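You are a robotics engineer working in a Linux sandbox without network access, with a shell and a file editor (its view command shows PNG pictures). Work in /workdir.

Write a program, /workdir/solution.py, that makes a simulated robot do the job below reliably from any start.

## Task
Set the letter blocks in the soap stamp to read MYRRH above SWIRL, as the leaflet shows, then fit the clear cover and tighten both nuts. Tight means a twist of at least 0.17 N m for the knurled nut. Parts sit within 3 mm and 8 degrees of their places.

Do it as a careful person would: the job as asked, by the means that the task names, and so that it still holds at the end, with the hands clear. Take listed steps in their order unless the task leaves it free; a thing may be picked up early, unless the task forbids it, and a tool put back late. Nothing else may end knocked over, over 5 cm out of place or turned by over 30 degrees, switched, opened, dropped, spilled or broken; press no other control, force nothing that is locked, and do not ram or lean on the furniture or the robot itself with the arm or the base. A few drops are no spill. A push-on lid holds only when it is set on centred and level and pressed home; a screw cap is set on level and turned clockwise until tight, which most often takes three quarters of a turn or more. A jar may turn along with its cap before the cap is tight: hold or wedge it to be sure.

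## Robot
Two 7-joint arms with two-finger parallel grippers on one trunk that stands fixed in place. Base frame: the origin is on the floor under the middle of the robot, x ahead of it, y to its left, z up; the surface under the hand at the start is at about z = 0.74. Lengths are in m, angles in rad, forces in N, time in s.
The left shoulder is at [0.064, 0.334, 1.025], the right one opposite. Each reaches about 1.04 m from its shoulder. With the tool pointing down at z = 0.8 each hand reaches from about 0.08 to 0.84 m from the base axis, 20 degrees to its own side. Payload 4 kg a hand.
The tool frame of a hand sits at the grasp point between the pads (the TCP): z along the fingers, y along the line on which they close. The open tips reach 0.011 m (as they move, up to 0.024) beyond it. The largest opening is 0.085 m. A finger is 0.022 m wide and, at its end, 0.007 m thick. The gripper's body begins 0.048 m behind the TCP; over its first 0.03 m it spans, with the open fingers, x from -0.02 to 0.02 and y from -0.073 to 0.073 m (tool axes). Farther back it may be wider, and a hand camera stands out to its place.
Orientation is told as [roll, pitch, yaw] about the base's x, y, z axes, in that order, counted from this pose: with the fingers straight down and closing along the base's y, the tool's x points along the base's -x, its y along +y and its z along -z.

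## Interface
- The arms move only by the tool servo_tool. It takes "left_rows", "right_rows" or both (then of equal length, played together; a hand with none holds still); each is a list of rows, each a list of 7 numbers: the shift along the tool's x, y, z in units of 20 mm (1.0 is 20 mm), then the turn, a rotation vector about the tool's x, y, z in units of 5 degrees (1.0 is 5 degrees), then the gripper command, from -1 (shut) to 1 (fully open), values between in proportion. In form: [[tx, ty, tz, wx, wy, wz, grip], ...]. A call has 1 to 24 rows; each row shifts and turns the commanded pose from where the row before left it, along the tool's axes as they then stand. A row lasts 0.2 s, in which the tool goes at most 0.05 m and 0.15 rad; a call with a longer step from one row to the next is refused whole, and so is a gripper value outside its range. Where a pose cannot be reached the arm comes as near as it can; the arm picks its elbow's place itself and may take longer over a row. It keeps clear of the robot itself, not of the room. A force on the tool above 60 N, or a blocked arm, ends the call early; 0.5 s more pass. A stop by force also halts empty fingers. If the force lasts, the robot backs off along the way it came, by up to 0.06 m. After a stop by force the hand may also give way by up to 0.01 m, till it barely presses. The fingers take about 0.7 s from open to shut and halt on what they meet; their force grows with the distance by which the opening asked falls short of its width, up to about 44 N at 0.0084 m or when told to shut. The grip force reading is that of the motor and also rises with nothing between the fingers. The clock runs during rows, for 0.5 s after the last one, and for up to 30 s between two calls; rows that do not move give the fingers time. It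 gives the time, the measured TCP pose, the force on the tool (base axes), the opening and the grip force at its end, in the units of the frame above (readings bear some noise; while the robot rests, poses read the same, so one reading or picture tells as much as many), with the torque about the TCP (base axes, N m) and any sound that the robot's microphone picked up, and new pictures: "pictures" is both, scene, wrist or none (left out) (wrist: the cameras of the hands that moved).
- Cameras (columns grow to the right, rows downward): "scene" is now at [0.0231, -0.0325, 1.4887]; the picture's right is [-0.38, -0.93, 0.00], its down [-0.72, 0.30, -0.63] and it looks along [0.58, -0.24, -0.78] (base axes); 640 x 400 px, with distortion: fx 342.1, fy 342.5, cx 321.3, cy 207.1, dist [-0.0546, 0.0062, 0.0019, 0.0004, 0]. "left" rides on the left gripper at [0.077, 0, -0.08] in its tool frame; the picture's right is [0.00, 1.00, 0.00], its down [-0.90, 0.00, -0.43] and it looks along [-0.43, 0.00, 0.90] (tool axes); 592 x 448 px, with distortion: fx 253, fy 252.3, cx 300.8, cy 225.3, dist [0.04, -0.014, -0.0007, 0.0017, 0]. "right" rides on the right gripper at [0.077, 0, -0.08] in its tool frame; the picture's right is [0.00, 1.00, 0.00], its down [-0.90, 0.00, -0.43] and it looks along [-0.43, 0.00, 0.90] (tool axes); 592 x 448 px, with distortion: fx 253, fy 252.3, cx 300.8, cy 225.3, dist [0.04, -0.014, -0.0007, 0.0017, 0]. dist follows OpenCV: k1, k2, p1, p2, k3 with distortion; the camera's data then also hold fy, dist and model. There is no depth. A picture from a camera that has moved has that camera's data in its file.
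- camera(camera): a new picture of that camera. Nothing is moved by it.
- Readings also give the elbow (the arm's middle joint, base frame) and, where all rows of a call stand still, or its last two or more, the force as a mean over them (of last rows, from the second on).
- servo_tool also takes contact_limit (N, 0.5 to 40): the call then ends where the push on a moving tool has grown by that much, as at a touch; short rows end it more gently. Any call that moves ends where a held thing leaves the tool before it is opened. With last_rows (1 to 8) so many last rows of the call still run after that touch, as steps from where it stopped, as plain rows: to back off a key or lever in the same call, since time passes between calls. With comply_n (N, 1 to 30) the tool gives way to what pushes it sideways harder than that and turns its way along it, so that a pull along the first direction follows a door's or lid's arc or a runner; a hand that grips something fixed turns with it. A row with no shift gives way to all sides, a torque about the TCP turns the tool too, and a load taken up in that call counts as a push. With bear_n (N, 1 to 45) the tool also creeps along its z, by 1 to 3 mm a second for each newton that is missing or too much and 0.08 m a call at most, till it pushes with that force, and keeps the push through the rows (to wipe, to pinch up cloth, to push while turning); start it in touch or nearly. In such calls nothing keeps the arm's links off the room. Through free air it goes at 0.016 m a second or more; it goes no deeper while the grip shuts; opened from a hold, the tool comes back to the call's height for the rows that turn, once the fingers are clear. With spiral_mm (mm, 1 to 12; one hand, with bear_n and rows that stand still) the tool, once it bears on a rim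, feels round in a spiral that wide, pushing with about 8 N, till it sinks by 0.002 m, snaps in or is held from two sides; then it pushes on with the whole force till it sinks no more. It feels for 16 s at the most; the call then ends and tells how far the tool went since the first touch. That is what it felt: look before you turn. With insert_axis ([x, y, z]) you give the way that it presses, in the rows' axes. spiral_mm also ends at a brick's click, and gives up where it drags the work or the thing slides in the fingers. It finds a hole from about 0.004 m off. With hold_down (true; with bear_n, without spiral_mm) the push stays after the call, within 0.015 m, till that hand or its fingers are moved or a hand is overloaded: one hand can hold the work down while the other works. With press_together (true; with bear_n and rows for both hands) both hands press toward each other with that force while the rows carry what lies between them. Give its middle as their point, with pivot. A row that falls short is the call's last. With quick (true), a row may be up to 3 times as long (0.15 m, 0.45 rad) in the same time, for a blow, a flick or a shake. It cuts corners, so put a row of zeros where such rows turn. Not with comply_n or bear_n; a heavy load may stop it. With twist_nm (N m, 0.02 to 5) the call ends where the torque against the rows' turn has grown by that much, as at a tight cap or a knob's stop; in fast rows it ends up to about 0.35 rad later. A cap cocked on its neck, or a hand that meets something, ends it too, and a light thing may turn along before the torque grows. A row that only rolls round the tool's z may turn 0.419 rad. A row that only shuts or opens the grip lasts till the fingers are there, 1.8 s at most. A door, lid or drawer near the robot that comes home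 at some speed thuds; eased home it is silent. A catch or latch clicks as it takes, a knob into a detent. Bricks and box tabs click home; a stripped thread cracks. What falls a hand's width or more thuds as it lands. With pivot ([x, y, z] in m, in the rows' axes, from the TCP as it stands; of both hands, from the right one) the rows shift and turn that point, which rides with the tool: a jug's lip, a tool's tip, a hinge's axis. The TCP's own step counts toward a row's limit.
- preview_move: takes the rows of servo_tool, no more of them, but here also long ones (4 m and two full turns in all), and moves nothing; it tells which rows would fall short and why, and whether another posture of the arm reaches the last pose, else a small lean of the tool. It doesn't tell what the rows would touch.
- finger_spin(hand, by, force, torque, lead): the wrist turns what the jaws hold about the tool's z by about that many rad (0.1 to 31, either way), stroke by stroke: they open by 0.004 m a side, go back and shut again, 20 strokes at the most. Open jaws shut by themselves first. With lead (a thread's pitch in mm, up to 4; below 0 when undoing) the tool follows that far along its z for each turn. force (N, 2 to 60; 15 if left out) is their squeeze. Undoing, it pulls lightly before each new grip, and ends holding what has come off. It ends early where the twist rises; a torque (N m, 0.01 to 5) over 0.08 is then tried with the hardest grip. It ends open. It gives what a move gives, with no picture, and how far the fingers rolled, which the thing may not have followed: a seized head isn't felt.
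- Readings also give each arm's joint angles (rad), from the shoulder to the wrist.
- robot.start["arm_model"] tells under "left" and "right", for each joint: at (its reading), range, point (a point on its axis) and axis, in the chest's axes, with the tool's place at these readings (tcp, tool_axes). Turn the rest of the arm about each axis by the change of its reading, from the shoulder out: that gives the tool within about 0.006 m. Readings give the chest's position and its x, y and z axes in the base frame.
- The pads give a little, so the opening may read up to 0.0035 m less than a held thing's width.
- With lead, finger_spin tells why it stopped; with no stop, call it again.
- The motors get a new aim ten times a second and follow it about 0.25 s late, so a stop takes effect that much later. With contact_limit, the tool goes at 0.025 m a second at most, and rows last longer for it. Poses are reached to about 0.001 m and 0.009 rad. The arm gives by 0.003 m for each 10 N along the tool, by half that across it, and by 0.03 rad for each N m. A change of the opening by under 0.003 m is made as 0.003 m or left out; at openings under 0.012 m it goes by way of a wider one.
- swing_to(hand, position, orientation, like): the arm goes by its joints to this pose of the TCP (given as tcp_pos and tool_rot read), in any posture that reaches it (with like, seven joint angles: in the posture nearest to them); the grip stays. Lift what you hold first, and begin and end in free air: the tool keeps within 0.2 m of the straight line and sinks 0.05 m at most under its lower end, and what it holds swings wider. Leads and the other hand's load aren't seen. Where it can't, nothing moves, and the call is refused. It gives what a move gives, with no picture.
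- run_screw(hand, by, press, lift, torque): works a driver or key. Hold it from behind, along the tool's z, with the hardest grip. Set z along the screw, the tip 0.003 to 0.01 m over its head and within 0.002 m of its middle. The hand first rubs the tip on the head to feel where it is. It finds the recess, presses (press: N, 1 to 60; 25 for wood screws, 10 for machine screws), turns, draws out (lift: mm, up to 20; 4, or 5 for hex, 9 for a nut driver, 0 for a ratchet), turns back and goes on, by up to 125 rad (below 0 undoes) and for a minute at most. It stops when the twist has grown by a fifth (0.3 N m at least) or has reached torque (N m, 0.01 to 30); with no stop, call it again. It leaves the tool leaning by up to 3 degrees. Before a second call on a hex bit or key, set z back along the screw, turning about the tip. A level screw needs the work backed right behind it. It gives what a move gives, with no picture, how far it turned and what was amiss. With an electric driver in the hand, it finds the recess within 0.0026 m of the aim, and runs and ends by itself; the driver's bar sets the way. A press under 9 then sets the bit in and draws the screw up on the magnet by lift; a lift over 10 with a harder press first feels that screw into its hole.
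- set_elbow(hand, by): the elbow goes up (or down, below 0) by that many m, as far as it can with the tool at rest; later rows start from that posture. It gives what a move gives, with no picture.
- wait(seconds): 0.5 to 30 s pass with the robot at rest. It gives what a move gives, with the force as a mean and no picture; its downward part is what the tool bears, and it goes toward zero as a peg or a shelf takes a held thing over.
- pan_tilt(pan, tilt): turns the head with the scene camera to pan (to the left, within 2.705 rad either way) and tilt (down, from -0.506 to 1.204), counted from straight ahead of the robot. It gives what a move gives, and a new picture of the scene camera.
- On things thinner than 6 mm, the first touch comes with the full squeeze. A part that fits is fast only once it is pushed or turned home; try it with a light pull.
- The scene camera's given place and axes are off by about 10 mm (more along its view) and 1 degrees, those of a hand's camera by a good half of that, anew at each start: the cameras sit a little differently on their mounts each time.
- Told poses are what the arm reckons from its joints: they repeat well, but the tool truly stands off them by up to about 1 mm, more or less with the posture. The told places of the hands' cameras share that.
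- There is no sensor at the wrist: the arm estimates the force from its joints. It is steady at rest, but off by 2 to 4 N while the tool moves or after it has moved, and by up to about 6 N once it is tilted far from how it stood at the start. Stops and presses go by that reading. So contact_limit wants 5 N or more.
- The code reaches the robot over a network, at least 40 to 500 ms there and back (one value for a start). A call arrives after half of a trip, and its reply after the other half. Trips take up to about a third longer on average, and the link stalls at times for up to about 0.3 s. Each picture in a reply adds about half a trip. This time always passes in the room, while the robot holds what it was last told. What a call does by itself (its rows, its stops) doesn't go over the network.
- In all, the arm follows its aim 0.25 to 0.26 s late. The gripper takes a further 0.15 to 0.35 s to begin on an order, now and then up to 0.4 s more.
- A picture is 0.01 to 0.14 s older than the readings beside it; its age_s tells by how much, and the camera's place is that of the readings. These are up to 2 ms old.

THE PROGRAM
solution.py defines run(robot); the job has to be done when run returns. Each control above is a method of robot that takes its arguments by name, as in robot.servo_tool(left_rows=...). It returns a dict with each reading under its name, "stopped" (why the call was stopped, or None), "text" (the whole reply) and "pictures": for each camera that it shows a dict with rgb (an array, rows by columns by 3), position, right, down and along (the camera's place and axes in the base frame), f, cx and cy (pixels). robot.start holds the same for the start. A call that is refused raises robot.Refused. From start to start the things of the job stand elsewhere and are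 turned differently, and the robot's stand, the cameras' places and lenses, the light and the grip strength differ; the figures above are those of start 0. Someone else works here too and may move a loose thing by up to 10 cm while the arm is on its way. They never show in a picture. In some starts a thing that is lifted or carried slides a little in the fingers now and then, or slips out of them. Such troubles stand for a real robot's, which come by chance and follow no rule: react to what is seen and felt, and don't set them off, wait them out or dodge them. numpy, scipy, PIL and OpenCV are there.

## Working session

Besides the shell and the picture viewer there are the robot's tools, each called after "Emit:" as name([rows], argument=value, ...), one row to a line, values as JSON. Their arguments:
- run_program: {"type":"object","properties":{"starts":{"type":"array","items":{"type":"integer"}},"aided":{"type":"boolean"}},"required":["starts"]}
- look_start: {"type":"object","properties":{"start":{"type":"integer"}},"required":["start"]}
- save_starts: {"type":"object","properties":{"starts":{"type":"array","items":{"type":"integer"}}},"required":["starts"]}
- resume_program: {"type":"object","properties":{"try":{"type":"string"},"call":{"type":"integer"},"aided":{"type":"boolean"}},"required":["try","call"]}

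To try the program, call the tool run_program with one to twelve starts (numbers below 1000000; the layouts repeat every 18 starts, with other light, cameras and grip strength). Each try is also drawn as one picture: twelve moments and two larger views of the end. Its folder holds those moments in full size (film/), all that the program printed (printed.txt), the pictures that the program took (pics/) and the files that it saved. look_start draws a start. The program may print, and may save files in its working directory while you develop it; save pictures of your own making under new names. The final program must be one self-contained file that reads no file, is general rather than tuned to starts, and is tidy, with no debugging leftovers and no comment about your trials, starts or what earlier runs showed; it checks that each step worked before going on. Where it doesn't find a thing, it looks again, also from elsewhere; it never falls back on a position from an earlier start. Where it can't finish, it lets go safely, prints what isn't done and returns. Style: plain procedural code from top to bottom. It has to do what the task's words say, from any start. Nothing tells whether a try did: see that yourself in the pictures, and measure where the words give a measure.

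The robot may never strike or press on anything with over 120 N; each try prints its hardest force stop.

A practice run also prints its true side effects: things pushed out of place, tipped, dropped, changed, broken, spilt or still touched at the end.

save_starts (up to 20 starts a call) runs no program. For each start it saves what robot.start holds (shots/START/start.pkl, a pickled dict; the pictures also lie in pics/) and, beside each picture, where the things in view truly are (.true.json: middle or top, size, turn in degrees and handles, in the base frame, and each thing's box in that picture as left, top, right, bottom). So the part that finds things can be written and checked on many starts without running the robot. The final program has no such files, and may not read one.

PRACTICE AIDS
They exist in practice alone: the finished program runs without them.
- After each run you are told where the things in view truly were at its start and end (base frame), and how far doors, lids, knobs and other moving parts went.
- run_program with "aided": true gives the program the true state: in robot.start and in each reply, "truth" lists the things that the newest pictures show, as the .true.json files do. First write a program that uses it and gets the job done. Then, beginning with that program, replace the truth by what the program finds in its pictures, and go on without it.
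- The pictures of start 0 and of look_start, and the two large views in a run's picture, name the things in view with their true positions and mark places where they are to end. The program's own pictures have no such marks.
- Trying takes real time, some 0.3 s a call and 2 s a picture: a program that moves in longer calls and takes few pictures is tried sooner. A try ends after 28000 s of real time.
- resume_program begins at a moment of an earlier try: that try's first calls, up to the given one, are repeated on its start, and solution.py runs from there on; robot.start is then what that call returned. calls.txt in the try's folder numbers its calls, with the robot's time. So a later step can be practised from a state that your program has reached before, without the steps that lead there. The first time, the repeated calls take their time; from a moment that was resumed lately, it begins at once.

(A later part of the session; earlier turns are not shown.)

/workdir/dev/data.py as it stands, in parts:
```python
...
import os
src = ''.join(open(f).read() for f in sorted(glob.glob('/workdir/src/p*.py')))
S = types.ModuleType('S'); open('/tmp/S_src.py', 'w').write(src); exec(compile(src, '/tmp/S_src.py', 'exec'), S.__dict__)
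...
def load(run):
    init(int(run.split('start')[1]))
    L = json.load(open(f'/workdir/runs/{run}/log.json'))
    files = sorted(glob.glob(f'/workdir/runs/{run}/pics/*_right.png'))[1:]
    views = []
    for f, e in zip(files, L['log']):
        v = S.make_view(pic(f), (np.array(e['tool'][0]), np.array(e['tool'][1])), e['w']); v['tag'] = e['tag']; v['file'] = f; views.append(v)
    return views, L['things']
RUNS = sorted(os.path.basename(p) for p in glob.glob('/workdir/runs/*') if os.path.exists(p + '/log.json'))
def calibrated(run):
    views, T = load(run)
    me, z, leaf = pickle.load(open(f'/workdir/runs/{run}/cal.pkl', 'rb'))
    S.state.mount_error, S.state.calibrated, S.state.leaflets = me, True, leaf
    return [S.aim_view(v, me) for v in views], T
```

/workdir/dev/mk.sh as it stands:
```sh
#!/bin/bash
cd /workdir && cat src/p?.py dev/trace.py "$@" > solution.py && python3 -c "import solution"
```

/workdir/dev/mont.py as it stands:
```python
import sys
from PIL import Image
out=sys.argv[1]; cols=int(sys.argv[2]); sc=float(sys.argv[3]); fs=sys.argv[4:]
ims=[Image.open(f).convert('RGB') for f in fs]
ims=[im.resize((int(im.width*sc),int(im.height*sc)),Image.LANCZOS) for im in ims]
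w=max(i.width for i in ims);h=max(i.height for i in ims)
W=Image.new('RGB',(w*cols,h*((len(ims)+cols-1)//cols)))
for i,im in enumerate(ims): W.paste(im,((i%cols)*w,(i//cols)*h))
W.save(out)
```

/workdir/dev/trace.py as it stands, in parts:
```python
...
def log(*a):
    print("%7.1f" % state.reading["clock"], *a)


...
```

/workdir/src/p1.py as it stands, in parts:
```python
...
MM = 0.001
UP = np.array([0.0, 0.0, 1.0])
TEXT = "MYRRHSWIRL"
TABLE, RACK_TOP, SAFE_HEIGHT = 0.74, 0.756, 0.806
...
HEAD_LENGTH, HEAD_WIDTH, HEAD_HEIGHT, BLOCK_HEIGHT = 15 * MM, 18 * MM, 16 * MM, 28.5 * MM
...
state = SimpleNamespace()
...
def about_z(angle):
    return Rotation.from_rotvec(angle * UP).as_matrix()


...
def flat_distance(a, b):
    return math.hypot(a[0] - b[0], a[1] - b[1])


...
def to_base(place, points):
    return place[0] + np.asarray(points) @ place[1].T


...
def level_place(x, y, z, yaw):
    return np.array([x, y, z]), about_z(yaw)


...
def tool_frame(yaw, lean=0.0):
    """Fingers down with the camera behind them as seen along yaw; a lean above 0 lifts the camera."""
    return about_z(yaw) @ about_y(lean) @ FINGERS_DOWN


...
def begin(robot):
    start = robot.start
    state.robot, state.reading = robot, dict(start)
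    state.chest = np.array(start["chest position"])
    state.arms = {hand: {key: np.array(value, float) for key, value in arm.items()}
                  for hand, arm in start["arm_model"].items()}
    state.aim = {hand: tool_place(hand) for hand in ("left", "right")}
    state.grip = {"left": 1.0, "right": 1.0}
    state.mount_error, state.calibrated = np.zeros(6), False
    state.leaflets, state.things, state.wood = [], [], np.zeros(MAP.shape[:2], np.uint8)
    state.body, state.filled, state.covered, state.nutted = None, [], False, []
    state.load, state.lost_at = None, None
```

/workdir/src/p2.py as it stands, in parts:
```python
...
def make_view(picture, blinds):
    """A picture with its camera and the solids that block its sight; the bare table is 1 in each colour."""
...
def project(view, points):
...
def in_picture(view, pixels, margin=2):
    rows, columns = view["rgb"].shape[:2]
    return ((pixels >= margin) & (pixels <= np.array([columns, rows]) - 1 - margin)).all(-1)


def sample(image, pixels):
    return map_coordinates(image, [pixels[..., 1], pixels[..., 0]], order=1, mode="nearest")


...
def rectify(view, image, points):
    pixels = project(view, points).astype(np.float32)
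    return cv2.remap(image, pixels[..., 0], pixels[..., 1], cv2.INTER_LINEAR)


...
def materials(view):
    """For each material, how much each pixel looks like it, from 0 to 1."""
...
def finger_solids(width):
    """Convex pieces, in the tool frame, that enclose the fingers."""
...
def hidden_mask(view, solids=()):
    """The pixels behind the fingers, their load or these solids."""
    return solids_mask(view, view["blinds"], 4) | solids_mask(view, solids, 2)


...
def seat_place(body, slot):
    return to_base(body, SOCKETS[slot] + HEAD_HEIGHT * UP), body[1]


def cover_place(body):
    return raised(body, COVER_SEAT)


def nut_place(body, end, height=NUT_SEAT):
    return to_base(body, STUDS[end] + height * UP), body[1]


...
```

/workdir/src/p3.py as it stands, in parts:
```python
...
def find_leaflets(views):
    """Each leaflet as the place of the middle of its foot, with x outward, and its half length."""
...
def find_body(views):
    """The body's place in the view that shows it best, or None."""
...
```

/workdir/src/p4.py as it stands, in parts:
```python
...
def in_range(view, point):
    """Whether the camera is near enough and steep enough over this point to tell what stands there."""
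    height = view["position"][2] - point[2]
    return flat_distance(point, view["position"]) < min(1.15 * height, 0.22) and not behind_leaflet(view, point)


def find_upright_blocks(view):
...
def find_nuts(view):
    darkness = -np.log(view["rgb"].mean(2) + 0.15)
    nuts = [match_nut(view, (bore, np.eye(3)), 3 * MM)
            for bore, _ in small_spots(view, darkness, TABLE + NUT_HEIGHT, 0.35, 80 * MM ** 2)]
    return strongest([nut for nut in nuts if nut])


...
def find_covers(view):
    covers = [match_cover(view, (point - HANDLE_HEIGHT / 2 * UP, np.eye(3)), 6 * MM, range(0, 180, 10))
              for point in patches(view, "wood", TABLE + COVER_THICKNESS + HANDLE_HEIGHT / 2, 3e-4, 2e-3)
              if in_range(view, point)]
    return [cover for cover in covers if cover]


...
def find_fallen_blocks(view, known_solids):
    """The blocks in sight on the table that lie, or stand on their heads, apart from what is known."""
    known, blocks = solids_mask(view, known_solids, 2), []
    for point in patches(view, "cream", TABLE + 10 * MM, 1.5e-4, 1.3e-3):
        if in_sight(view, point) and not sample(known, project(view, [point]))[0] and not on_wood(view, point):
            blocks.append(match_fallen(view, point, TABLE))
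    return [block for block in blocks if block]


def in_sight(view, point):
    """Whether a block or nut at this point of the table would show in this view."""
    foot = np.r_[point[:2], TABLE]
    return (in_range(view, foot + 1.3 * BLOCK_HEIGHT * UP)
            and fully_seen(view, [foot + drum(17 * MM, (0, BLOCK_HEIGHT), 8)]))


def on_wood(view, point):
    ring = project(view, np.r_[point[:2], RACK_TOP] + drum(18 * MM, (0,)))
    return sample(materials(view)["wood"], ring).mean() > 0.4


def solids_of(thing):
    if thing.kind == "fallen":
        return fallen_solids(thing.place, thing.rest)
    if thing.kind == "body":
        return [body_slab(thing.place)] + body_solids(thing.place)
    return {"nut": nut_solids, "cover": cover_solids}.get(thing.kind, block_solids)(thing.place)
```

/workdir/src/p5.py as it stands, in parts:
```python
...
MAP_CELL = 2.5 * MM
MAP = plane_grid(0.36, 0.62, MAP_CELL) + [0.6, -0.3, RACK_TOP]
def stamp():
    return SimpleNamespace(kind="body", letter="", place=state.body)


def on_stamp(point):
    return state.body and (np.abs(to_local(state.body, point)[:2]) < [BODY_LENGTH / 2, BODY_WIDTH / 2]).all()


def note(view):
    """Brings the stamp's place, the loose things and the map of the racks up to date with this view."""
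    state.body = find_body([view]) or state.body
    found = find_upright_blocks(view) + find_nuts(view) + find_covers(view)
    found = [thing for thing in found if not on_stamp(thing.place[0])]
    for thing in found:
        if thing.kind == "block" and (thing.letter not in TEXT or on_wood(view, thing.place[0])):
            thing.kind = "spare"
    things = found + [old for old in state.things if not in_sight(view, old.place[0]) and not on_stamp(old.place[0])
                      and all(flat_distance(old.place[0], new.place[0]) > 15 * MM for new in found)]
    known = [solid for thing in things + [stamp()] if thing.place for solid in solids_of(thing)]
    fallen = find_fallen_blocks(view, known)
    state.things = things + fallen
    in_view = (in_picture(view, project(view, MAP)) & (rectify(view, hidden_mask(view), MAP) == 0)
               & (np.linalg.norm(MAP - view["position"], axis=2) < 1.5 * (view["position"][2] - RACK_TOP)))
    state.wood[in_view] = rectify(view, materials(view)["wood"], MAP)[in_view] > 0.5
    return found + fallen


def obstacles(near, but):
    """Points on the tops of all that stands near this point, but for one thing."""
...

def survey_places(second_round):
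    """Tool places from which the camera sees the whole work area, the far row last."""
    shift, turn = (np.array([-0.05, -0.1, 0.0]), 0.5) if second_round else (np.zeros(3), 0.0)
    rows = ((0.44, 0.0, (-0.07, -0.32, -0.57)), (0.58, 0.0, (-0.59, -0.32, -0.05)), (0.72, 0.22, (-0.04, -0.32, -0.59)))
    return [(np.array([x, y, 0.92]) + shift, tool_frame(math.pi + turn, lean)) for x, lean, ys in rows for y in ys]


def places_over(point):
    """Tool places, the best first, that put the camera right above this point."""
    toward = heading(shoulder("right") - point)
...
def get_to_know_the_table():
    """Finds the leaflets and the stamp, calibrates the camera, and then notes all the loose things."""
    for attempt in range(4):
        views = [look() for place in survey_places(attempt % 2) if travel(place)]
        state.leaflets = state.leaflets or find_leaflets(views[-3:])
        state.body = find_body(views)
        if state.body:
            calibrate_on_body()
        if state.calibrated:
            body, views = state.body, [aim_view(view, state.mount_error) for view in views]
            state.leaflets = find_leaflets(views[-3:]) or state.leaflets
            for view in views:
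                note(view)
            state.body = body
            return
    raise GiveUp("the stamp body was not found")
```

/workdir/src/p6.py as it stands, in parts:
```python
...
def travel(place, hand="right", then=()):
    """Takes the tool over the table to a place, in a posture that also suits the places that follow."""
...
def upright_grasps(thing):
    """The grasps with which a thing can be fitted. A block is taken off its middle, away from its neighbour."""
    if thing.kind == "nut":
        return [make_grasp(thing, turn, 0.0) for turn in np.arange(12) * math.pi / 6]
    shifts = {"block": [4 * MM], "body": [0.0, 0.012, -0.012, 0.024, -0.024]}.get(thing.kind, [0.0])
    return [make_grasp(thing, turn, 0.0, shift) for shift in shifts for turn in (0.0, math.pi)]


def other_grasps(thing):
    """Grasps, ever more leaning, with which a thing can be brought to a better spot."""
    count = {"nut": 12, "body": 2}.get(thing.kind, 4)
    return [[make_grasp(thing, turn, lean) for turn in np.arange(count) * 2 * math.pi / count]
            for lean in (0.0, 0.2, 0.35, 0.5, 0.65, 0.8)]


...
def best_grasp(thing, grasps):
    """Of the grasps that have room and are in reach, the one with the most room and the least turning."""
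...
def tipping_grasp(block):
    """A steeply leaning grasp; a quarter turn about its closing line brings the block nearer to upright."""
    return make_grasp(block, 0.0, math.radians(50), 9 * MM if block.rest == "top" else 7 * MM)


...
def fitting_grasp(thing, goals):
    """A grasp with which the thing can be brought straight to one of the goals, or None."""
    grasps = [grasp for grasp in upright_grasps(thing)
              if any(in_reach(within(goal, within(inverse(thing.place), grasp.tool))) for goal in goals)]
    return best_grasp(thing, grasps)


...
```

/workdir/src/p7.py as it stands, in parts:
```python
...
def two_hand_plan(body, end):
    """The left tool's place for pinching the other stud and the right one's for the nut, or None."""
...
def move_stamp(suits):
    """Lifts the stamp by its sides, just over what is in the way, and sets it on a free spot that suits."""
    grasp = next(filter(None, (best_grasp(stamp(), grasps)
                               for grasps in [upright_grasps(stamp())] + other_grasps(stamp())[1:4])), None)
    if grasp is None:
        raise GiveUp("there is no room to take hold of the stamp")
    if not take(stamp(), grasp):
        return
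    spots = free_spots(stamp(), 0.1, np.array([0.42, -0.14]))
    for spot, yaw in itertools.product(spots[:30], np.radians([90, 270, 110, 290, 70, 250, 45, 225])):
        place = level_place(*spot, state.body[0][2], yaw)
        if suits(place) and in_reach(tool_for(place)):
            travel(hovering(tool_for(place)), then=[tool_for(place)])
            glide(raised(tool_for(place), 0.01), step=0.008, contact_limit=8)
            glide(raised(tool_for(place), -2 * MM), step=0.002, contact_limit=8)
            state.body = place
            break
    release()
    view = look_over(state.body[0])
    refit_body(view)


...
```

```bash
cd /workdir/dev && python3 - <<'EOF'
p = open('data.py').read()
p = p.replace("v = S.make_view(pic(f), (np.array(e['tool'][0]), np.array(e['tool'][1])), e['w']); v['tag']", "tool = (np.array(e['tool'][0]), np.array(e['tool'][1])); v = S.make_view(pic(f), [S.to_base(tool, s) for s in S.finger_solids(e['w'])]); v['tool'] = tool; v['tag']")
p = p.replace("glob.glob('/workdir/src/p*.py')))", "glob.glob('/workdir/src/p*.py'))) + '\\ndef log(*a): print(*a)\\n'")
open('data.py', 'w').write(p)
EOF
cat > t12.py <<'EOF'
from data import *
ims = []
for run in RUNS:
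    views, T = calibrated(run); t0 = time.time()
    S.state.body = S.find_body([v for v in views if v['tag'] == 'cal'])
    for v in views[:9]: S.note(v)
    st = S.state
    print(run, round(time.time() - t0, 1), st.body[0].round(3), ''.join(sorted(t.letter for t in st.things if t.kind == 'block')), [(t.kind, t.letter) for t in st.things if t.kind != 'block'])
    t0 = time.time(); out = []
    for t in st.things:
        if t.kind in ('block', 'nut', 'cover'):
            goals = [S.seat_place(st.body, 2)] if t.kind == 'block' else [S.cover_place(st.body), S.cover_place((st.body[0], S.about_z(np.pi) @ st.body[1]))] if t.kind == 'cover' else [S.nut_place(st.body, 0)]
            g = S.fitting_grasp(t, goals)
            if g is None:
                g = next(filter(None, (S.best_grasp(t, gs) for gs in S.other_grasps(t))), None); out.append((t.letter or t.kind, 'other', g and (g.lean, round(g.room, 3))))
            else: out.append((t.letter or t.kind, round(float(g.room), 3)))
        if t.kind == 'fallen': g = S.best_grasp(t, [S.tipping_grasp(t)]); out.append(('fallen', g and g.room))
    print('  ', out, round(time.time() - t0, 1)); t0 = time.time()
    g = S.best_grasp(S.stamp(), S.upright_grasps(S.stamp()))
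    print('   body', g and (g.shift, g.room), [S.two_hand_plan(st.body, e) is not None for e in (0, 1)], round(time.time() - t0, 1))
    im = np.zeros(S.MAP.shape[:2], np.uint8) + st.wood * 60
    for y in (0, -0.3, -0.6):
        for x in (0.45, 0.7):
            P = S.obstacles(np.array([x, y]), S.SimpleNamespace(place=0))[:-1]; c = np.round((P - S.MAP[0, 0])[:, :2] * [1, -1] / S.MAP_CELL).astype(int); im[c[:, 1], c[:, 0]] = (P[:, 2] - 0.73) * 3900
    ims.append(im)
Image.fromarray(np.hstack(ims)).save('m.png')
for yaw in (90, 110, 70, 45, 135, 20):
    for xy in ((0.42, -0.14), (0.46, -0.2), (0.42, -0.3), (0.5, -0.1)):
        b = S.level_place(*xy, 0.758, np.radians(yaw)); print(yaw, xy, [S.two_hand_plan(b, e) is not None for e in (0, 1)], end=' ')
    print()
EOF
python3 t12.py
```

```text
019_start10 6.5 [ 0.668 -0.223  0.758] HILMRRRSWY [('spare', 'N'), ('spare', 'O'), ('nut', ''), ('cover', ''), ('spare', 'T'), ('spare', 'U'), ('nut', '')]
   [('R', 'other', (0.35, np.float64(0.026))), ('M', 'other', (0.2, np.float64(0.027))), ('L', 'other', (0.2, np.float64(0.022))), ('nut', 'other', (0.35, np.float64(0.02))), ('cover', 0.026), ('I', 0.006), ('Y', 0.038), ('S', 0.018), ('R', 0.03), ('W', 0.045), ('R', 0.04), ('H', 0.078), ('nut', 0.058)] 0.6
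   body (0.0, np.float64(0.012214505245105194)) [True, False] 0.1
019_start13 5.8 [ 0.434 -0.222  0.758] HILMRRRSWY [('spare', 'E'), ('nut', ''), ('cover', ''), ('spare', 'A'), ('nut', ''), ('fallen', '')]
   [('M', 'other', (0.2, np.float64(0.006))), ('H', 'other', (0.8, np.float64(0.003))), ('L', 0.027), ('R', 0.016), ('nut', 0.036), ('cover', 0.075), ('S', 0.036), ('W', 0.029), ('I', 0.022), ('R', 0.033), ('R', 0.029), ('nut', 0.049), ('Y', 0.031), ('fallen', None)] 0.4
   body (0.0, np.float64(0.0432814990049008)) [False, True] 0.1
019_start2 7.3 [ 0.407 -0.418  0.758] HILMRRRSWY [('spare', 'A'), ('cover', ''), ('spare', 'O'), ('spare', 'E'), ('nut', ''), ('nut', ''), ('fallen', '')]
   [('H', 0.03), ('I', 0.009), ('R', 0.01), ('cover', 0.046), ('W', 'other', (0.35, np.float64(0.013))), ('R', 0.011), ('Y', 0.012), ('S', 0.007), ('M', 0.015), ('R', 0.028), ('L', 0.035), ('nut', 0.014), ('nut', 0.079), ('fallen', None)] 0.4
   body (0.0, np.float64(0.04276069857512442)) [True, False] 0.1
019_start4 7.6 [ 0.536 -0.409  0.758] HILMRRRWY [('spare', 'A'), ('nut', ''), ('cover', ''), ('nut', ''), ('spare', 'T'), ('spare', 'U'), ('spare', 'N'), ('spare', 'O'), ('spare', 'E'), ('fallen', ''), ('fallen', '')]
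   [('H', 0.019), ('nut', 0.023), ('cover', 0.044), ('W', 0.028), ('R', 'other', (0.2, np.float64(0.017))), ('nut', 'other', (0.2, np.float64(0.012))), ('Y', 0.051), ('I', 0.048), ('M', 0.058), ('R', 0.022), ('L', 0.039), ('R', 0.091), ('fallen', None), ('fallen', None)] 0.3
   body (0.0, np.float64(0.020781159566917853)) [True, False] 0.1
019_start5 5.5 [ 0.615 -0.433  0.758] HILMRRSWY [('spare', 'A'), ('spare', 'O'), ('spare', 'E'), ('spare', 'T'), ('spare', 'U'), ('nut', ''), ('nut', ''), ('cover', '')]
   [('H', 0.017), ('L', 0.018), ('I', 0.012), ('R', 0.044), ('W', 'other', (0.35, np.float64(0.05))), ('Y', 0.063), ('S', 0.042), ('nut', 0.052), ('R', 0.062), ('M', 0.058), ('nut', 0.029), ('cover', 0.059)] 0.3
   body (0.0, np.float64(0.030755502699008935)) [True, False] 0.1
90 (0.42, -0.14) [True, False] 90 (0.46, -0.2) [True, False] 90 (0.42, -0.3) [True, False] 90 (0.5, -0.1) [True, False] 
110 (0.42, -0.14) [True, False] 110 (0.46, -0.2) [True, False] 110 (0.42, -0.3) [True, False] 110 (0.5, -0.1) [True, False] 
70 (0.42, -0.14) [True, True] 70 (0.46, -0.2) [True, False] 70 (0.42, -0.3) [True, False] 70 (0.5, -0.1) [True, True] 
45 (0.42, -0.14) [False, True] 45 (0.46, -0.2) [False, True] 45 (0.42, -0.3) [False, False] 45 (0.5, -0.1) [False, True] 
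135 (0.42, -0.14) [True, False] 135 (0.46, -0.2) [True, False] 135 (0.42, -0.3) [True, False] 135 (0.5, -0.1) [True, False] 
20 (0.42, -0.14) [False, True] 20 (0.46, -0.2) [False, True] 20 (0.42, -0.3) [False, True] 20 (0.5, -0.1) [False, True] 
```

View /workdir/dev/m.png

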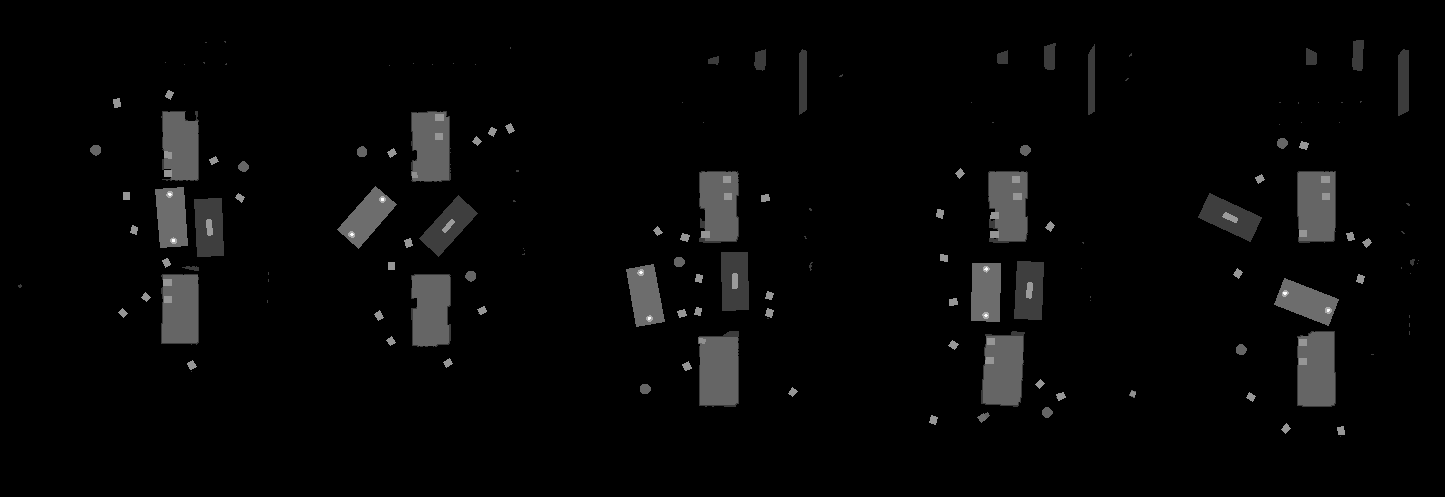

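```bash
cd /workdir && python3 - <<'EOF'
p = open('src/p5.py').read()
old = p[p.index('def note('):p.index('def survey_places(')]
p = p.replace(old, '''def map_cells(points):
    return np.round((np.asarray(points) - MAP[0, 0])[..., :2] * [1, -1] / MAP_CELL).astype(np.int32)


def note_racks(view):
    """Adds the wood in this view to the map, and outlines the racks: the wood that is wide enough for one."""
    in_view = (in_picture(view, project(view, MAP)) & (rectify(view, hidden_mask(view), MAP) == 0)
               & (np.linalg.norm(MAP - view["position"], axis=2) < 1.5 * (view["position"][2] - RACK_TOP)))
    state.wood[in_view] = rectify(view, materials(view)["wood"], MAP)[in_view] > 0.5
    wide = cv2.morphologyEx(state.wood, cv2.MORPH_CLOSE, np.ones((7, 7), np.uint8))
    wide = cv2.dilate(cv2.erode(wide, np.ones((19, 19), np.uint8)), np.ones((17, 17), np.uint8))
    state.racks = np.zeros_like(wide)
    for contour in cv2.findContours(wide, cv2.RETR_EXTERNAL, cv2.CHAIN_APPROX_SIMPLE)[0]:
        cv2.fillConvexPoly(state.racks, np.round(cv2.boxPoints(cv2.minAreaRect(contour))).astype(np.int32), 1)


def on_rack(point):
    return sample(state.racks, map_cells([point]))[0] > 0


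def note(view):
    """Brings the stamp's place, the racks and the loose things up to date. Gives the things in this view."""
    state.body = find_body([view]) or state.body
    note_racks(view)
    found = find_upright_blocks(view) + find_nuts(view) + find_covers(view)
    found = [thing for thing in found if not on_stamp(thing.place[0])]
    for thing in found:
        if thing.kind == "block" and (thing.letter not in TEXT or on_rack(thing.place[0])):
            thing.kind = "spare"
    things = found + [old for old in state.things if not in_sight(view, old.place[0]) and not on_stamp(old.place[0])
                      and all(flat_distance(old.place[0], new.place[0]) > 15 * MM for new in found)]
    known = [solid for thing in things + [stamp()] for solid in solids_of(thing)]
    fallen = [block for block in find_fallen_blocks(view, known) if not on_rack(block.place[0])]
    state.things = things + fallen
    return found + fallen


def obstacles(near, but):
    """Points on the tops of all that stands near this point, but for one thing."""
    heights = state.racks * np.float32(RACK_TOP)
    things = [thing for thing in state.things + [stamp()] if thing.place is not but.place]
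    for solid in sorted((solid for thing in things for solid in solids_of(thing)), key=lambda s: s[:, 2].max()):
        cv2.fillConvexPoly(heights, cv2.convexHull(map_cells(solid)), solid[:, 2].max())
    points = np.c_[MAP[heights > 0][:, :2], heights[heights > 0]]
    return np.vstack([points[np.linalg.norm(points[:, :2] - near[:2], axis=1) < 0.22], [[0, 0, 0]]])


''')
p = p.replace('''    shift, turn = (np.array([-0.05, -0.1, 0.0]), 0.5) if second_round else (np.zeros(3), 0.0)
    rows = ((0.44, 0.0, (-0.07, -0.32, -0.57)), (0.58, 0.0, (-0.59, -0.32, -0.05)), (0.72, 0.22, (-0.04, -0.32, -0.59)))
    return [(np.array([x, y, 0.92]) + shift, tool_frame(math.pi + turn, lean)) for x, lean, ys in rows for y in ys]
''', '''    rows = ((0.44, 0.0, (-0.07, -0.32, -0.57)), (0.58, 0.0, (-0.59, -0.32, -0.05)), (0.72, 0.22, (-0.04, -0.32, -0.59)))
    if second_round:
        rows = ((0.33, 0.0, (-0.1, -0.45)), (0.46, 0.0, (-0.72, -0.45, -0.2, 0.07)),
                (0.62, 0.15, (0.07, -0.2, -0.45, -0.72)), (0.76, 0.5, (-0.68, -0.45, -0.2, 0.03)))
    return [(np.array([x, y, 0.92]), tool_frame(math.pi, lean)) for x, lean, ys in rows for y in ys]
''')
p = p.replace('survey_places(attempt % 2) if travel(place)]\n        state.leaflets = state.leaflets or find_leaflets(views[-3:])', 'survey_places(attempt % 2) if travel(place)]\n        state.leaflets = state.leaflets or find_leaflets(views[-3:])')
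open('src/p5.py', 'w').write(p)
p = open('src/p4.py').read()
p = p.replace(' and not on_wood(view, point):', ':')
old = p[p.index('def on_wood('):p.index('def solids_of(')]
p = p.replace(old, '')
p = p.replace('''    return (in_range(view, foot + 1.3 * BLOCK_HEIGHT * UP)
''', '''    return (in_range(view, foot + 1.3 * BLOCK_HEIGHT * UP) and flat_distance(foot, view["position"]) < 0.19
''')
open('src/p4.py', 'w').write(p)
p = open('src/p1.py').read()
p = p.replace('''    state.leaflets, state.things, state.wood = [], [], np.zeros(MAP.shape[:2], np.uint8)
''', '''    state.leaflets, state.things = [], []
    state.wood, state.racks = np.zeros((2, *MAP.shape[:2]), np.uint8)
''')
open('src/p1.py', 'w').write(p)
p = open('src/p7.py').read()
p = p.replace('''    for spot, yaw in itertools.product(spots[:30], np.radians([90, 270, 110, 290, 70, 250, 45, 225])):''', '''    for spot, yaw in itertools.product(spots[:30], np.radians([70, 250, 90, 270, 110, 290, 45, 225])):''')
open('src/p7.py', 'w').write(p)
EOF
cd dev && python3 t12.py | grep -A1 start | cut -c1-330; cd .. && dev/mk.sh
```

```text
019_start10 6.9 [ 0.668 -0.223  0.758] HILMRRRSWY [('spare', 'N'), ('spare', 'O'), ('nut', ''), ('cover', ''), ('spare', 'T'), ('spare', 'U'), ('nut', '')]
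   [('R', 'other', (0.35, np.float64(0.026))), ('M', 'other', (0.2, np.float64(0.027))), ('L', 'other', (0.2, np.float64(0.022))), ('nut', 'other', (0.35, np.float64(0.02))), ('cover', 0.026), ('I', 0.006), ('Y', 0.038), ('S', 0.015), ('R', 0.03), ('W', 0.045), ('R', 0.04), ('H', 0.078), ('nut', 0.058)] 0.3
--
019_start13 6.1 [ 0.434 -0.222  0.758] HILMRRRSWY [('spare', 'E'), ('nut', ''), ('cover', ''), ('spare', 'T'), ('spare', 'A'), ('spare', 'N'), ('nut', '')]
   [('M', 'other', (0.2, np.float64(0.006))), ('H', 'other', (0.8, np.float64(0.003))), ('L', 0.027), ('R', 0.016), ('nut', 0.036), ('cover', 0.075), ('S', 0.029), ('W', 0.029), ('I', 0.022), ('R', 0.033), ('R', 0.024), ('nut', 0.049), ('Y', 0.031)] 0.3
--
019_start2 7.6 [ 0.407 -0.418  0.758] HILMRRRSWY [('spare', 'A'), ('cover', ''), ('spare', 'U'), ('spare', 'O'), ('spare', 'E'), ('nut', ''), ('nut', '')]
   [('H', 0.03), ('I', 0.009), ('R', 0.01), ('cover', 0.046), ('W', 'other', (0.35, np.float64(0.013))), ('R', 0.011), ('Y', 0.012), ('S', 0.007), ('M', 0.013), ('R', 0.028), ('L', 0.035), ('nut', 0.014), ('nut', 0.079)] 0.2
--
019_start4 6.7 [ 0.536 -0.409  0.758] HILMRRRWY [('spare', 'A'), ('nut', ''), ('cover', ''), ('nut', ''), ('spare', 'T'), ('spare', 'U'), ('spare', 'N'), ('spare', 'O'), ('spare', 'E'), ('fallen', ''), ('fallen', '')]
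   [('H', 0.019), ('nut', 0.023), ('cover', 0.044), ('W', 0.026), ('R', 'other', (0.2, np.float64(0.017))), ('nut', 'other', (0.2, np.float64(0.012))), ('Y', 0.049), ('I', 0.043), ('M', 0.058), ('R', 0.022), ('L', 0.039), ('R', 0.091), ('fallen', None), ('fallen', None)] 0.3
--
019_start5 6.2 [ 0.615 -0.433  0.758] HILMRRRSWY [('spare', 'A'), ('spare', 'O'), ('spare', 'E'), ('spare', 'T'), ('spare', 'U'), ('nut', ''), ('nut', ''), ('cover', '')]
   [('H', 0.017), ('L', 0.018), ('I', 0.012), ('R', 0.044), ('R', 'other', (0.2, np.float64(0.03))), ('W', 'other', (0.35, np.float64(0.049))), ('Y', 0.063), ('S', 0.04), ('nut', 0.052), ('R', 0.062), ('M', 0.058), ('nut', 0.029), ('cover', 0.059)] 0.3
```

Emit:
run_program(starts=[0])

```text
start 0: the program ran to its end; ended at 1184 s after 400 calls; force stops 0; side effects: none; picture: runs/020_start0/film.png
truly, at the start (base frame, m): stamp body middle [0.488, -0.262, 0.768], turned -21.0 degrees; letter m block middle [0.68, -0.194, 0.754], turned 168.0 degrees; letter y block middle [0.734, -0.374, 0.754], turned 18.0 degrees; letter r block middle [0.744, -0.455, 0.754], turned 25.0 degrees; letter r block middle [0.702, -0.648, 0.754], turned 122.0 degrees; letter h block middle [0.417, -0.171, 0.754], turned -96.0 degrees; letter s block middle [0.355, -0.43, 0.754], turned -54.0 degrees; letter w block middle [0.708, -0.564, 0.754], turned 44.0 degrees; letter i block middle [0.688, -0.151, 0.754], turned -100.0 degrees; letter r block middle [0.485, -0.545, 0.754], turned -85.0 degrees; letter l block middle [0.722, -0.199, 0.754], turned -143.0 degrees; stamp cover middle [0.618, -0.302, 0.755], turned -91.0 degrees; knurled nut middle [0.737, -0.125, 0.748], turned 18.0 degrees; knurled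 nut middle [0.476, -0.355, 0.748], turned -34.0 degrees; letter t block middle [0.56, -0.436, 0.759], turned -90.0 degrees; letter u block middle [0.56, -0.482, 0.759], turned -90.0 degrees
truly, at the end (base frame, m): stamp body middle [0.42, -0.14, 0.768], turned -110.0 degrees; letter m block middle [0.392, -0.165, 0.76], turned 70.0 degrees; letter y block middle [0.398, -0.15, 0.76], turned 70.0 degrees; letter r block middle [0.409, -0.119, 0.76], turned 70.0 degrees; letter r block middle [0.443, -0.131, 0.76], turned 70.0 degrees; letter h block middle [0.414, -0.103, 0.76], turned 70.0 degrees; letter s block middle [0.426, -0.177, 0.76], turned 70.0 degrees; letter w block middle [0.432, -0.162, 0.76], turned 70.0 degrees; letter i block middle [0.437, -0.146, 0.76], turned 70.0 degrees; letter r block middle [0.404, -0.134, 0.76], turned 70.0 degrees; letter l block middle [0.448, -0.115, 0.76], turned 69.0 degrees; stamp cover middle [0.42, -0.139, 0.79], turned -110.0 degrees; knurled nut middle [0.441, -0.28, 0.748], turned -75.0 degrees; knurled nut middle [0.401, -0.195, 0.791], turned 153.0 degrees; letter t block middle [0.56, -0.436, 0.759], turned -90.0 degrees; letter u block middle [0.56, -0.482, 0.759], turned -90.0 degrees
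ng as the tool got
  673.0 down [-0.4 -0.5  1.1] [-0.2, 0.6, 0.3]
  732.1 spin 732.1 12.497 None [ 0.5349 -0.291   0.8184] -1.716
  793.3 spin 793.3 12.497 None [ 0.5339 -0.2926  0.8141] -1.689
  855.0 spin 855.0 12.497 None [ 0.5337 -0.2926  0.8133] -1.663
  856.4 STOPPED the twist at the wrist rose to the torque asked for
  871.6 spin 871.6 0.646 the twist at the wrist rose to the torque asked for [ 0.5331 -0.2931  0.8118] -1.473
  871.6 STOPPED the twist at the wrist rose to the torque asked for
  884.2 spin 884.2 0.017 the twist at the wrist rose to the torque asked for [ 0.5331 -0.2944  0.8117] -1.55
  886.0 refit 0.86 73 [0.0016 0.0249]
  886.0 nut None
  898.9 >move_stamp body   [ 0.4817 -0.2668  0.758 ] 153
  898.9 >take body   [ 0.4817 -0.2668  0.758 ] 153 turn 0.00 lean 0.00 room 0.049
  939.3 refit 0.95 115 [0.0017 0.007 ]
Trying again: the stamp had to be moved
  941.7 >take nut   [ 0.7372 -0.1267  0.756 ] 0 turn 5.76 lean 0.00 room 0.017
  970.3 refit 0.81 73 [0.0015 0.0017]
swing refused: it found no way there; nothing moved
Trying again: the left hand did not get to the stud
  980.0 >put_down 0.016
  985.5 STOPPED stopped in row 8 (right hand): the force on the tool changed by as much as was asked; the commanded pose now lies on the row's line, as far along as the tool got
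  996.7 >take nut   [ 0.4405 -0.2816  0.756 ] 0 turn 3.14 lean 0.00 room 0.014
 1015.6 refit 0.82 77 [0.002  0.0007]
swing refused: it found no way there; nothing moved
Trying again: the left hand did not get to the stud
 1025.4 >put_down 0.016
 1041.6 >take nut   [ 0.4413 -0.2813  0.756 ] 0 turn 3.14 lean 0.00 room 0.013
 1060.7 refit 0.79 73 [0.0021 0.0007]
swing refused: it found no way there; nothing moved
Trying again: the left hand did not get to the stud
 1070.8 >put_down 0.016
 1076.3 STOPPED stopped in row 8 (right hand): the force on the tool changed by as much as was asked; the commanded pose now lies on the row's line, as far along as the tool got
 1087.4 >take nut   [ 0.4399 -0.2813  0.756 ] 0 turn 3.14 lean 0.00 room 0.013
 1106.6 refit 0.8 75 [0.0021 0.0002]
swing refused: it found no way there; nothing moved
Trying again: the left hand did not get to the stud
 1116.6 >put_down 0.016
 1132.8 >take nut   [ 0.4399 -0.2821  0.756 ] 0 turn 3.14 lean 0.00 room 0.014
 1151.9 refit 0.79 76 [0.0019 0.0005]
swing refused: it found no way there; nothing moved
Trying again: the left hand did not get to the stud
 1161.7 >put_down 0.016
Not done: a step failed too often
```

```bash
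cd /workdir && grep -v "STOPPED stopped in row.*changed by as much" runs/020_start0/printed.txt | cut -c1-200 | head -100
```

```text
   84.7 mount [ 2.5 -3.1 -3.   0.2 14.7 13.2] body   [ 0.4873 -0.2632  0.759 ] 158 [(array([ 0.776, -0.252,  0.74 ]), np.float64(0.21))]
   84.7 things HILMRRRSWY [('nut', ''), ('cover', ''), ('spare', 'N'), ('spare', 'T'), ('spare', 'U'), ('nut', ''), ('fallen', '')]
   84.7 >set_block M
   84.7 >take block M  [ 0.6813 -0.1958  0.7685] 167 turn 3.14 lean 0.00 room 0.013
  109.0 refit 1.0 296 [0.0002 0.0001]
  112.7 above [0.3 0.2 0.1]
  116.0 down [ 0.8 -0.2 -0.4] [-0.1, -0.1, 2.4]
  120.3 refit 0.98 282 [0.0005 0.0032]
  120.3 check 0 ('M', 0.93, array([-0.4,  0.6,  0. ]))
  120.3 >set_block Y
  120.3 >take block Y  [ 0.7349 -0.3761  0.7685] 17 turn 0.00 lean 0.00 room 0.028
Trying again: the fingers did not close on the part as they should
  149.3 >set_block Y
  149.3 >take block Y  [ 0.7336 -0.3751  0.7685] 17 turn 0.00 lean 0.00 room 0.029
  151.7 >take block Y  [ 0.6683 -0.4406  0.7685] 18 turn 0.00 lean 0.00 room 0.017
  172.4 refit 1.0 201 [0.0001 0.0012]
  178.4 above [ 0.5 -0.7  0.2]
  180.4 down [ 0.7 -0.6 13.4] [1.4, -0.6, 0.1]
  199.0 spiral [ 0.4  3.8 -0.2] None
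  203.7 refit 1.0 202 [0.0023 0.0184]
  203.7 check 1 ('Y', 0.95, array([-0.4, -0.4,  0. ]))
  203.7 >set_block R
  203.7 >take block R  [ 0.4851 -0.5463  0.7685] -84 turn 3.14 lean 0.00 room 0.039
  227.3 refit 1.0 237 [0.0002 0.0013]
  231.0 above [ 0.1 -0.2 -0. ]
  233.0 down [ 0.4 -0.1 13.9] [1.5, -1.3, 0.6]
  251.3 spiral [-2.8 -0.6  0.2] None
  256.1 refit 1.0 202 [0.003  0.0084]
  256.1 check 2 ('R', 0.95, array([0.4, 0.1, 0. ]))
  256.1 >set_block R
  256.1 >take block R  [ 0.7428 -0.4572  0.7685] 25 turn 0.00 lean 0.00 room 0.020
  290.0 refit 1.0 228 [0.0005 0.0013]
  293.8 above [ 0.1 -0.1 -0.3]
  297.3 down [ 0.1 -0.3 -0.6] [1.6, 0.2, 0.9]
  301.6 refit 1.0 211 [0.0008 0.0061]
  301.6 check 3 ('R', 0.95, array([-0.4,  0.3,  0. ]))
  301.6 >set_block H
  301.6 >take block H  [ 0.4173 -0.1732  0.7685] -96 turn 3.14 lean 0.00 room 0.015
  332.4 refit 1.0 165 [0.0009 0.0003]
  338.5 above [-0.   0.6  0.5]
  340.2 down [-0.   0.4 15. ] [1.1, 1.3, 0.3]
  340.2 STOPPED stopped in row 4 (right hand): it sank and bears again, or is held from two sides; the commanded pose is now the measured one
  345.4 spiral [-0.7  2.7  0.9] stopped in row 4 (right hand): it sank and bears again, or is held from two sides; the commanded pose is now the measured one
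  349.7 refit 1.0 146 [0.001  0.0076]
  349.7 check 4 ('H', 0.97, array([-0.1,  0.1,  0. ]))
  349.7 >set_block S
  349.7 >take block S  [ 0.3564 -0.4321  0.7685] -53 turn 0.00 lean 0.00 room 0.085
  388.2 refit 1.0 126 [0.0011 0.0034]
  394.4 above [-0.7  0.9 -0.8]
  397.6 down [-0.7  0.1  0.2] [0.7, -0.6, 1.9]
  401.9 refit 0.97 172 [0.0008 0.0111]
  401.9 check 5 ('S', 0.92, array([-0.5,  0.1,  0. ]))
  401.9 >set_block W
  401.9 >take block W  [ 0.7076 -0.5656  0.7685] 43 turn 3.14 lean 0.00 room 0.047
  423.9 refit 1.0 179 [0.0005 0.002 ]
  427.8 above [-0.  -0.1 -0.4]
  431.0 down [0.4 0.  1.3] [-1.1, 1.2, 1.2]
  435.1 refit 1.0 174 [0.0005 0.0041]
  435.1 check 6 ('W', 0.92, array([-0.1,  0.3,  0. ]))
  435.1 >set_block I
  435.1 >take block I  [ 0.6878 -0.1519  0.7685] -100 turn 0.00 lean 0.00 room 0.022
  457.9 refit 0.99 131 [0.0005 0.0037]
  461.7 above [-0.2 -0.1 -0.1]
  465.1 down [-0.1 -0.4  1.3] [0.9, 0.6, 1.0]
  469.4 refit 0.96 145 [0.0013 0.0086]
  469.4 check 7 ('I', 0.95, array([-0.3,  0. ,  0. ]))
  469.4 >set_block R
  469.4 >take block R  [ 0.7008 -0.6492  0.7685] 121 turn 0.00 lean 0.00 room 0.062
  490.2 refit 0.98 139 [0.0004 0.0004]
  496.4 above [ 0.7 -0.7 -0.4]
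  498.1 down [ 0.6 -0.5 14.6] [-0.4, 2.1, 1.3]
  516.7 spiral [-1.5  3.1  0.3] None
  521.5 refit 0.95 130 [0.0035 0.0139]
  521.5 check 8 ('R', 0.94, array([ 0.8, -0.5,  0. ]))
  521.5 >set_block L
  521.5 >take block L  [ 0.7221 -0.2007  0.7685] -142 turn 0.00 lean 0.00 room 0.019
  540.3 refit 1.0 127 [0.0004 0.0001]
  546.5 above [ 0.2 -0.9  0.3]
  548.2 down [ 0.3 -0.8 16.7] [0.0, 0.4, 0.4]
Trying again: the block did not go into its socket
  548.2 >put_down 0.0285
  567.3 >set_block L
  567.3 >take block L  [ 0.401  -0.3215  0.7685] 149 turn 0.00 lean 0.00 room 0.025
  588.2 refit 0.99 127 [0.0006 0.0007]
  592.1 above [-0.2 -0.2  0.1]
  595.4 down [ 0.2 -0.6  1.1] [1.7, 1.5, 0.6]
  599.7 refit 0.95 125 [0.0009 0.0082]
  599.7 check 9 ('L', 0.95, array([ 0.3, -0.1,  0. ]))
  599.7 >take cover   [ 0.6181 -0.3022  0.746 ] 88 turn 0.00 lean 0.00 room 0.023
  618.9 refit 0.94 100 [0.0015 0.0007]
  623.6 above [-0.8 -0.5 -0.7]
  627.8 down [-0.2 -0.4 -0.1] [0.4, 1.2, 0.1]
  632.4 refit 0.86 91 [0.0006 0.0082]
  632.4 cover (0.85, array([-0.8,  2. ,  0. ]))
  632.4 >take nut   [ 0.4749 -0.3556  0.756 ] 0 turn 2.09 lean 0.00 room 0.013
  650.0 refit 0.84 72 [0.0008 0.001 ]
  665.5 left 0.0056 [1.9, 2.1, -1.2]
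  665.5 refit 0.82 70 [0.0001 0.0023]
  670.2 above [-0.8 -0.5 -0.2]
  673.0 down [-0.4 -0.5  1.1] [-0.2, 0.6, 0.3]
```

View /workdir/runs/020_start0/film.png

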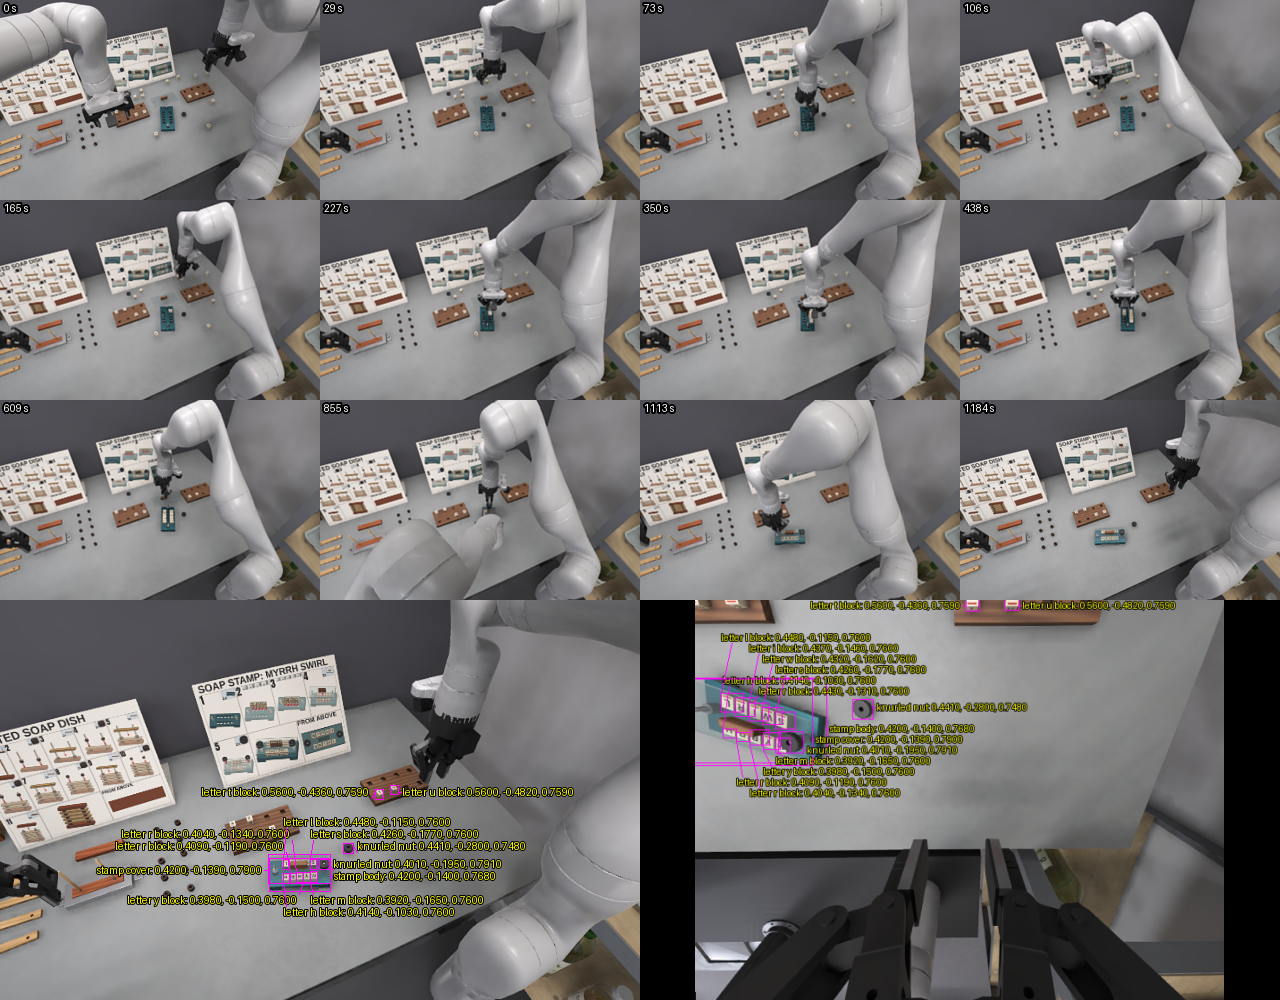

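```bash
cd /workdir && ls runs/020_start0/pics/*_right.png | wc -l && ls runs/020_start0/pics/*_right.png | sed -n '14,60p' | xargs -n1 basename | tr '\n' ' '; python3 dev/mont.py dev/m.png 3 0.85 $(ls runs/020_start0/pics/*_right.png | sed -n '16,18p;22p;25p;53,56p')
```

```text
74
037_right.png 040_right.png 044_right.png 052_right.png 060_right.png 064_right.png 073_right.png 077_right.png 084_right.png 095_right.png 098_right.png 106_right.png 114_right.png 118_right.png 125_right.png 131_right.png 135_right.png 142_right.png 151_right.png 157_right.png 164_right.png 173_right.png 176_right.png 183_right.png 189_right.png 193_right.png 199_right.png 206_right.png 209_right.png 216_right.png 226_right.png 229_right.png 235_right.png 248_right.png 252_right.png 258_right.png 264_right.png 267_right.png 274_right.png 282_right.png 285_right.png 292_right.png 297_right.png 314_right.png 322_right.png 333_right.png 338_right.png 
```

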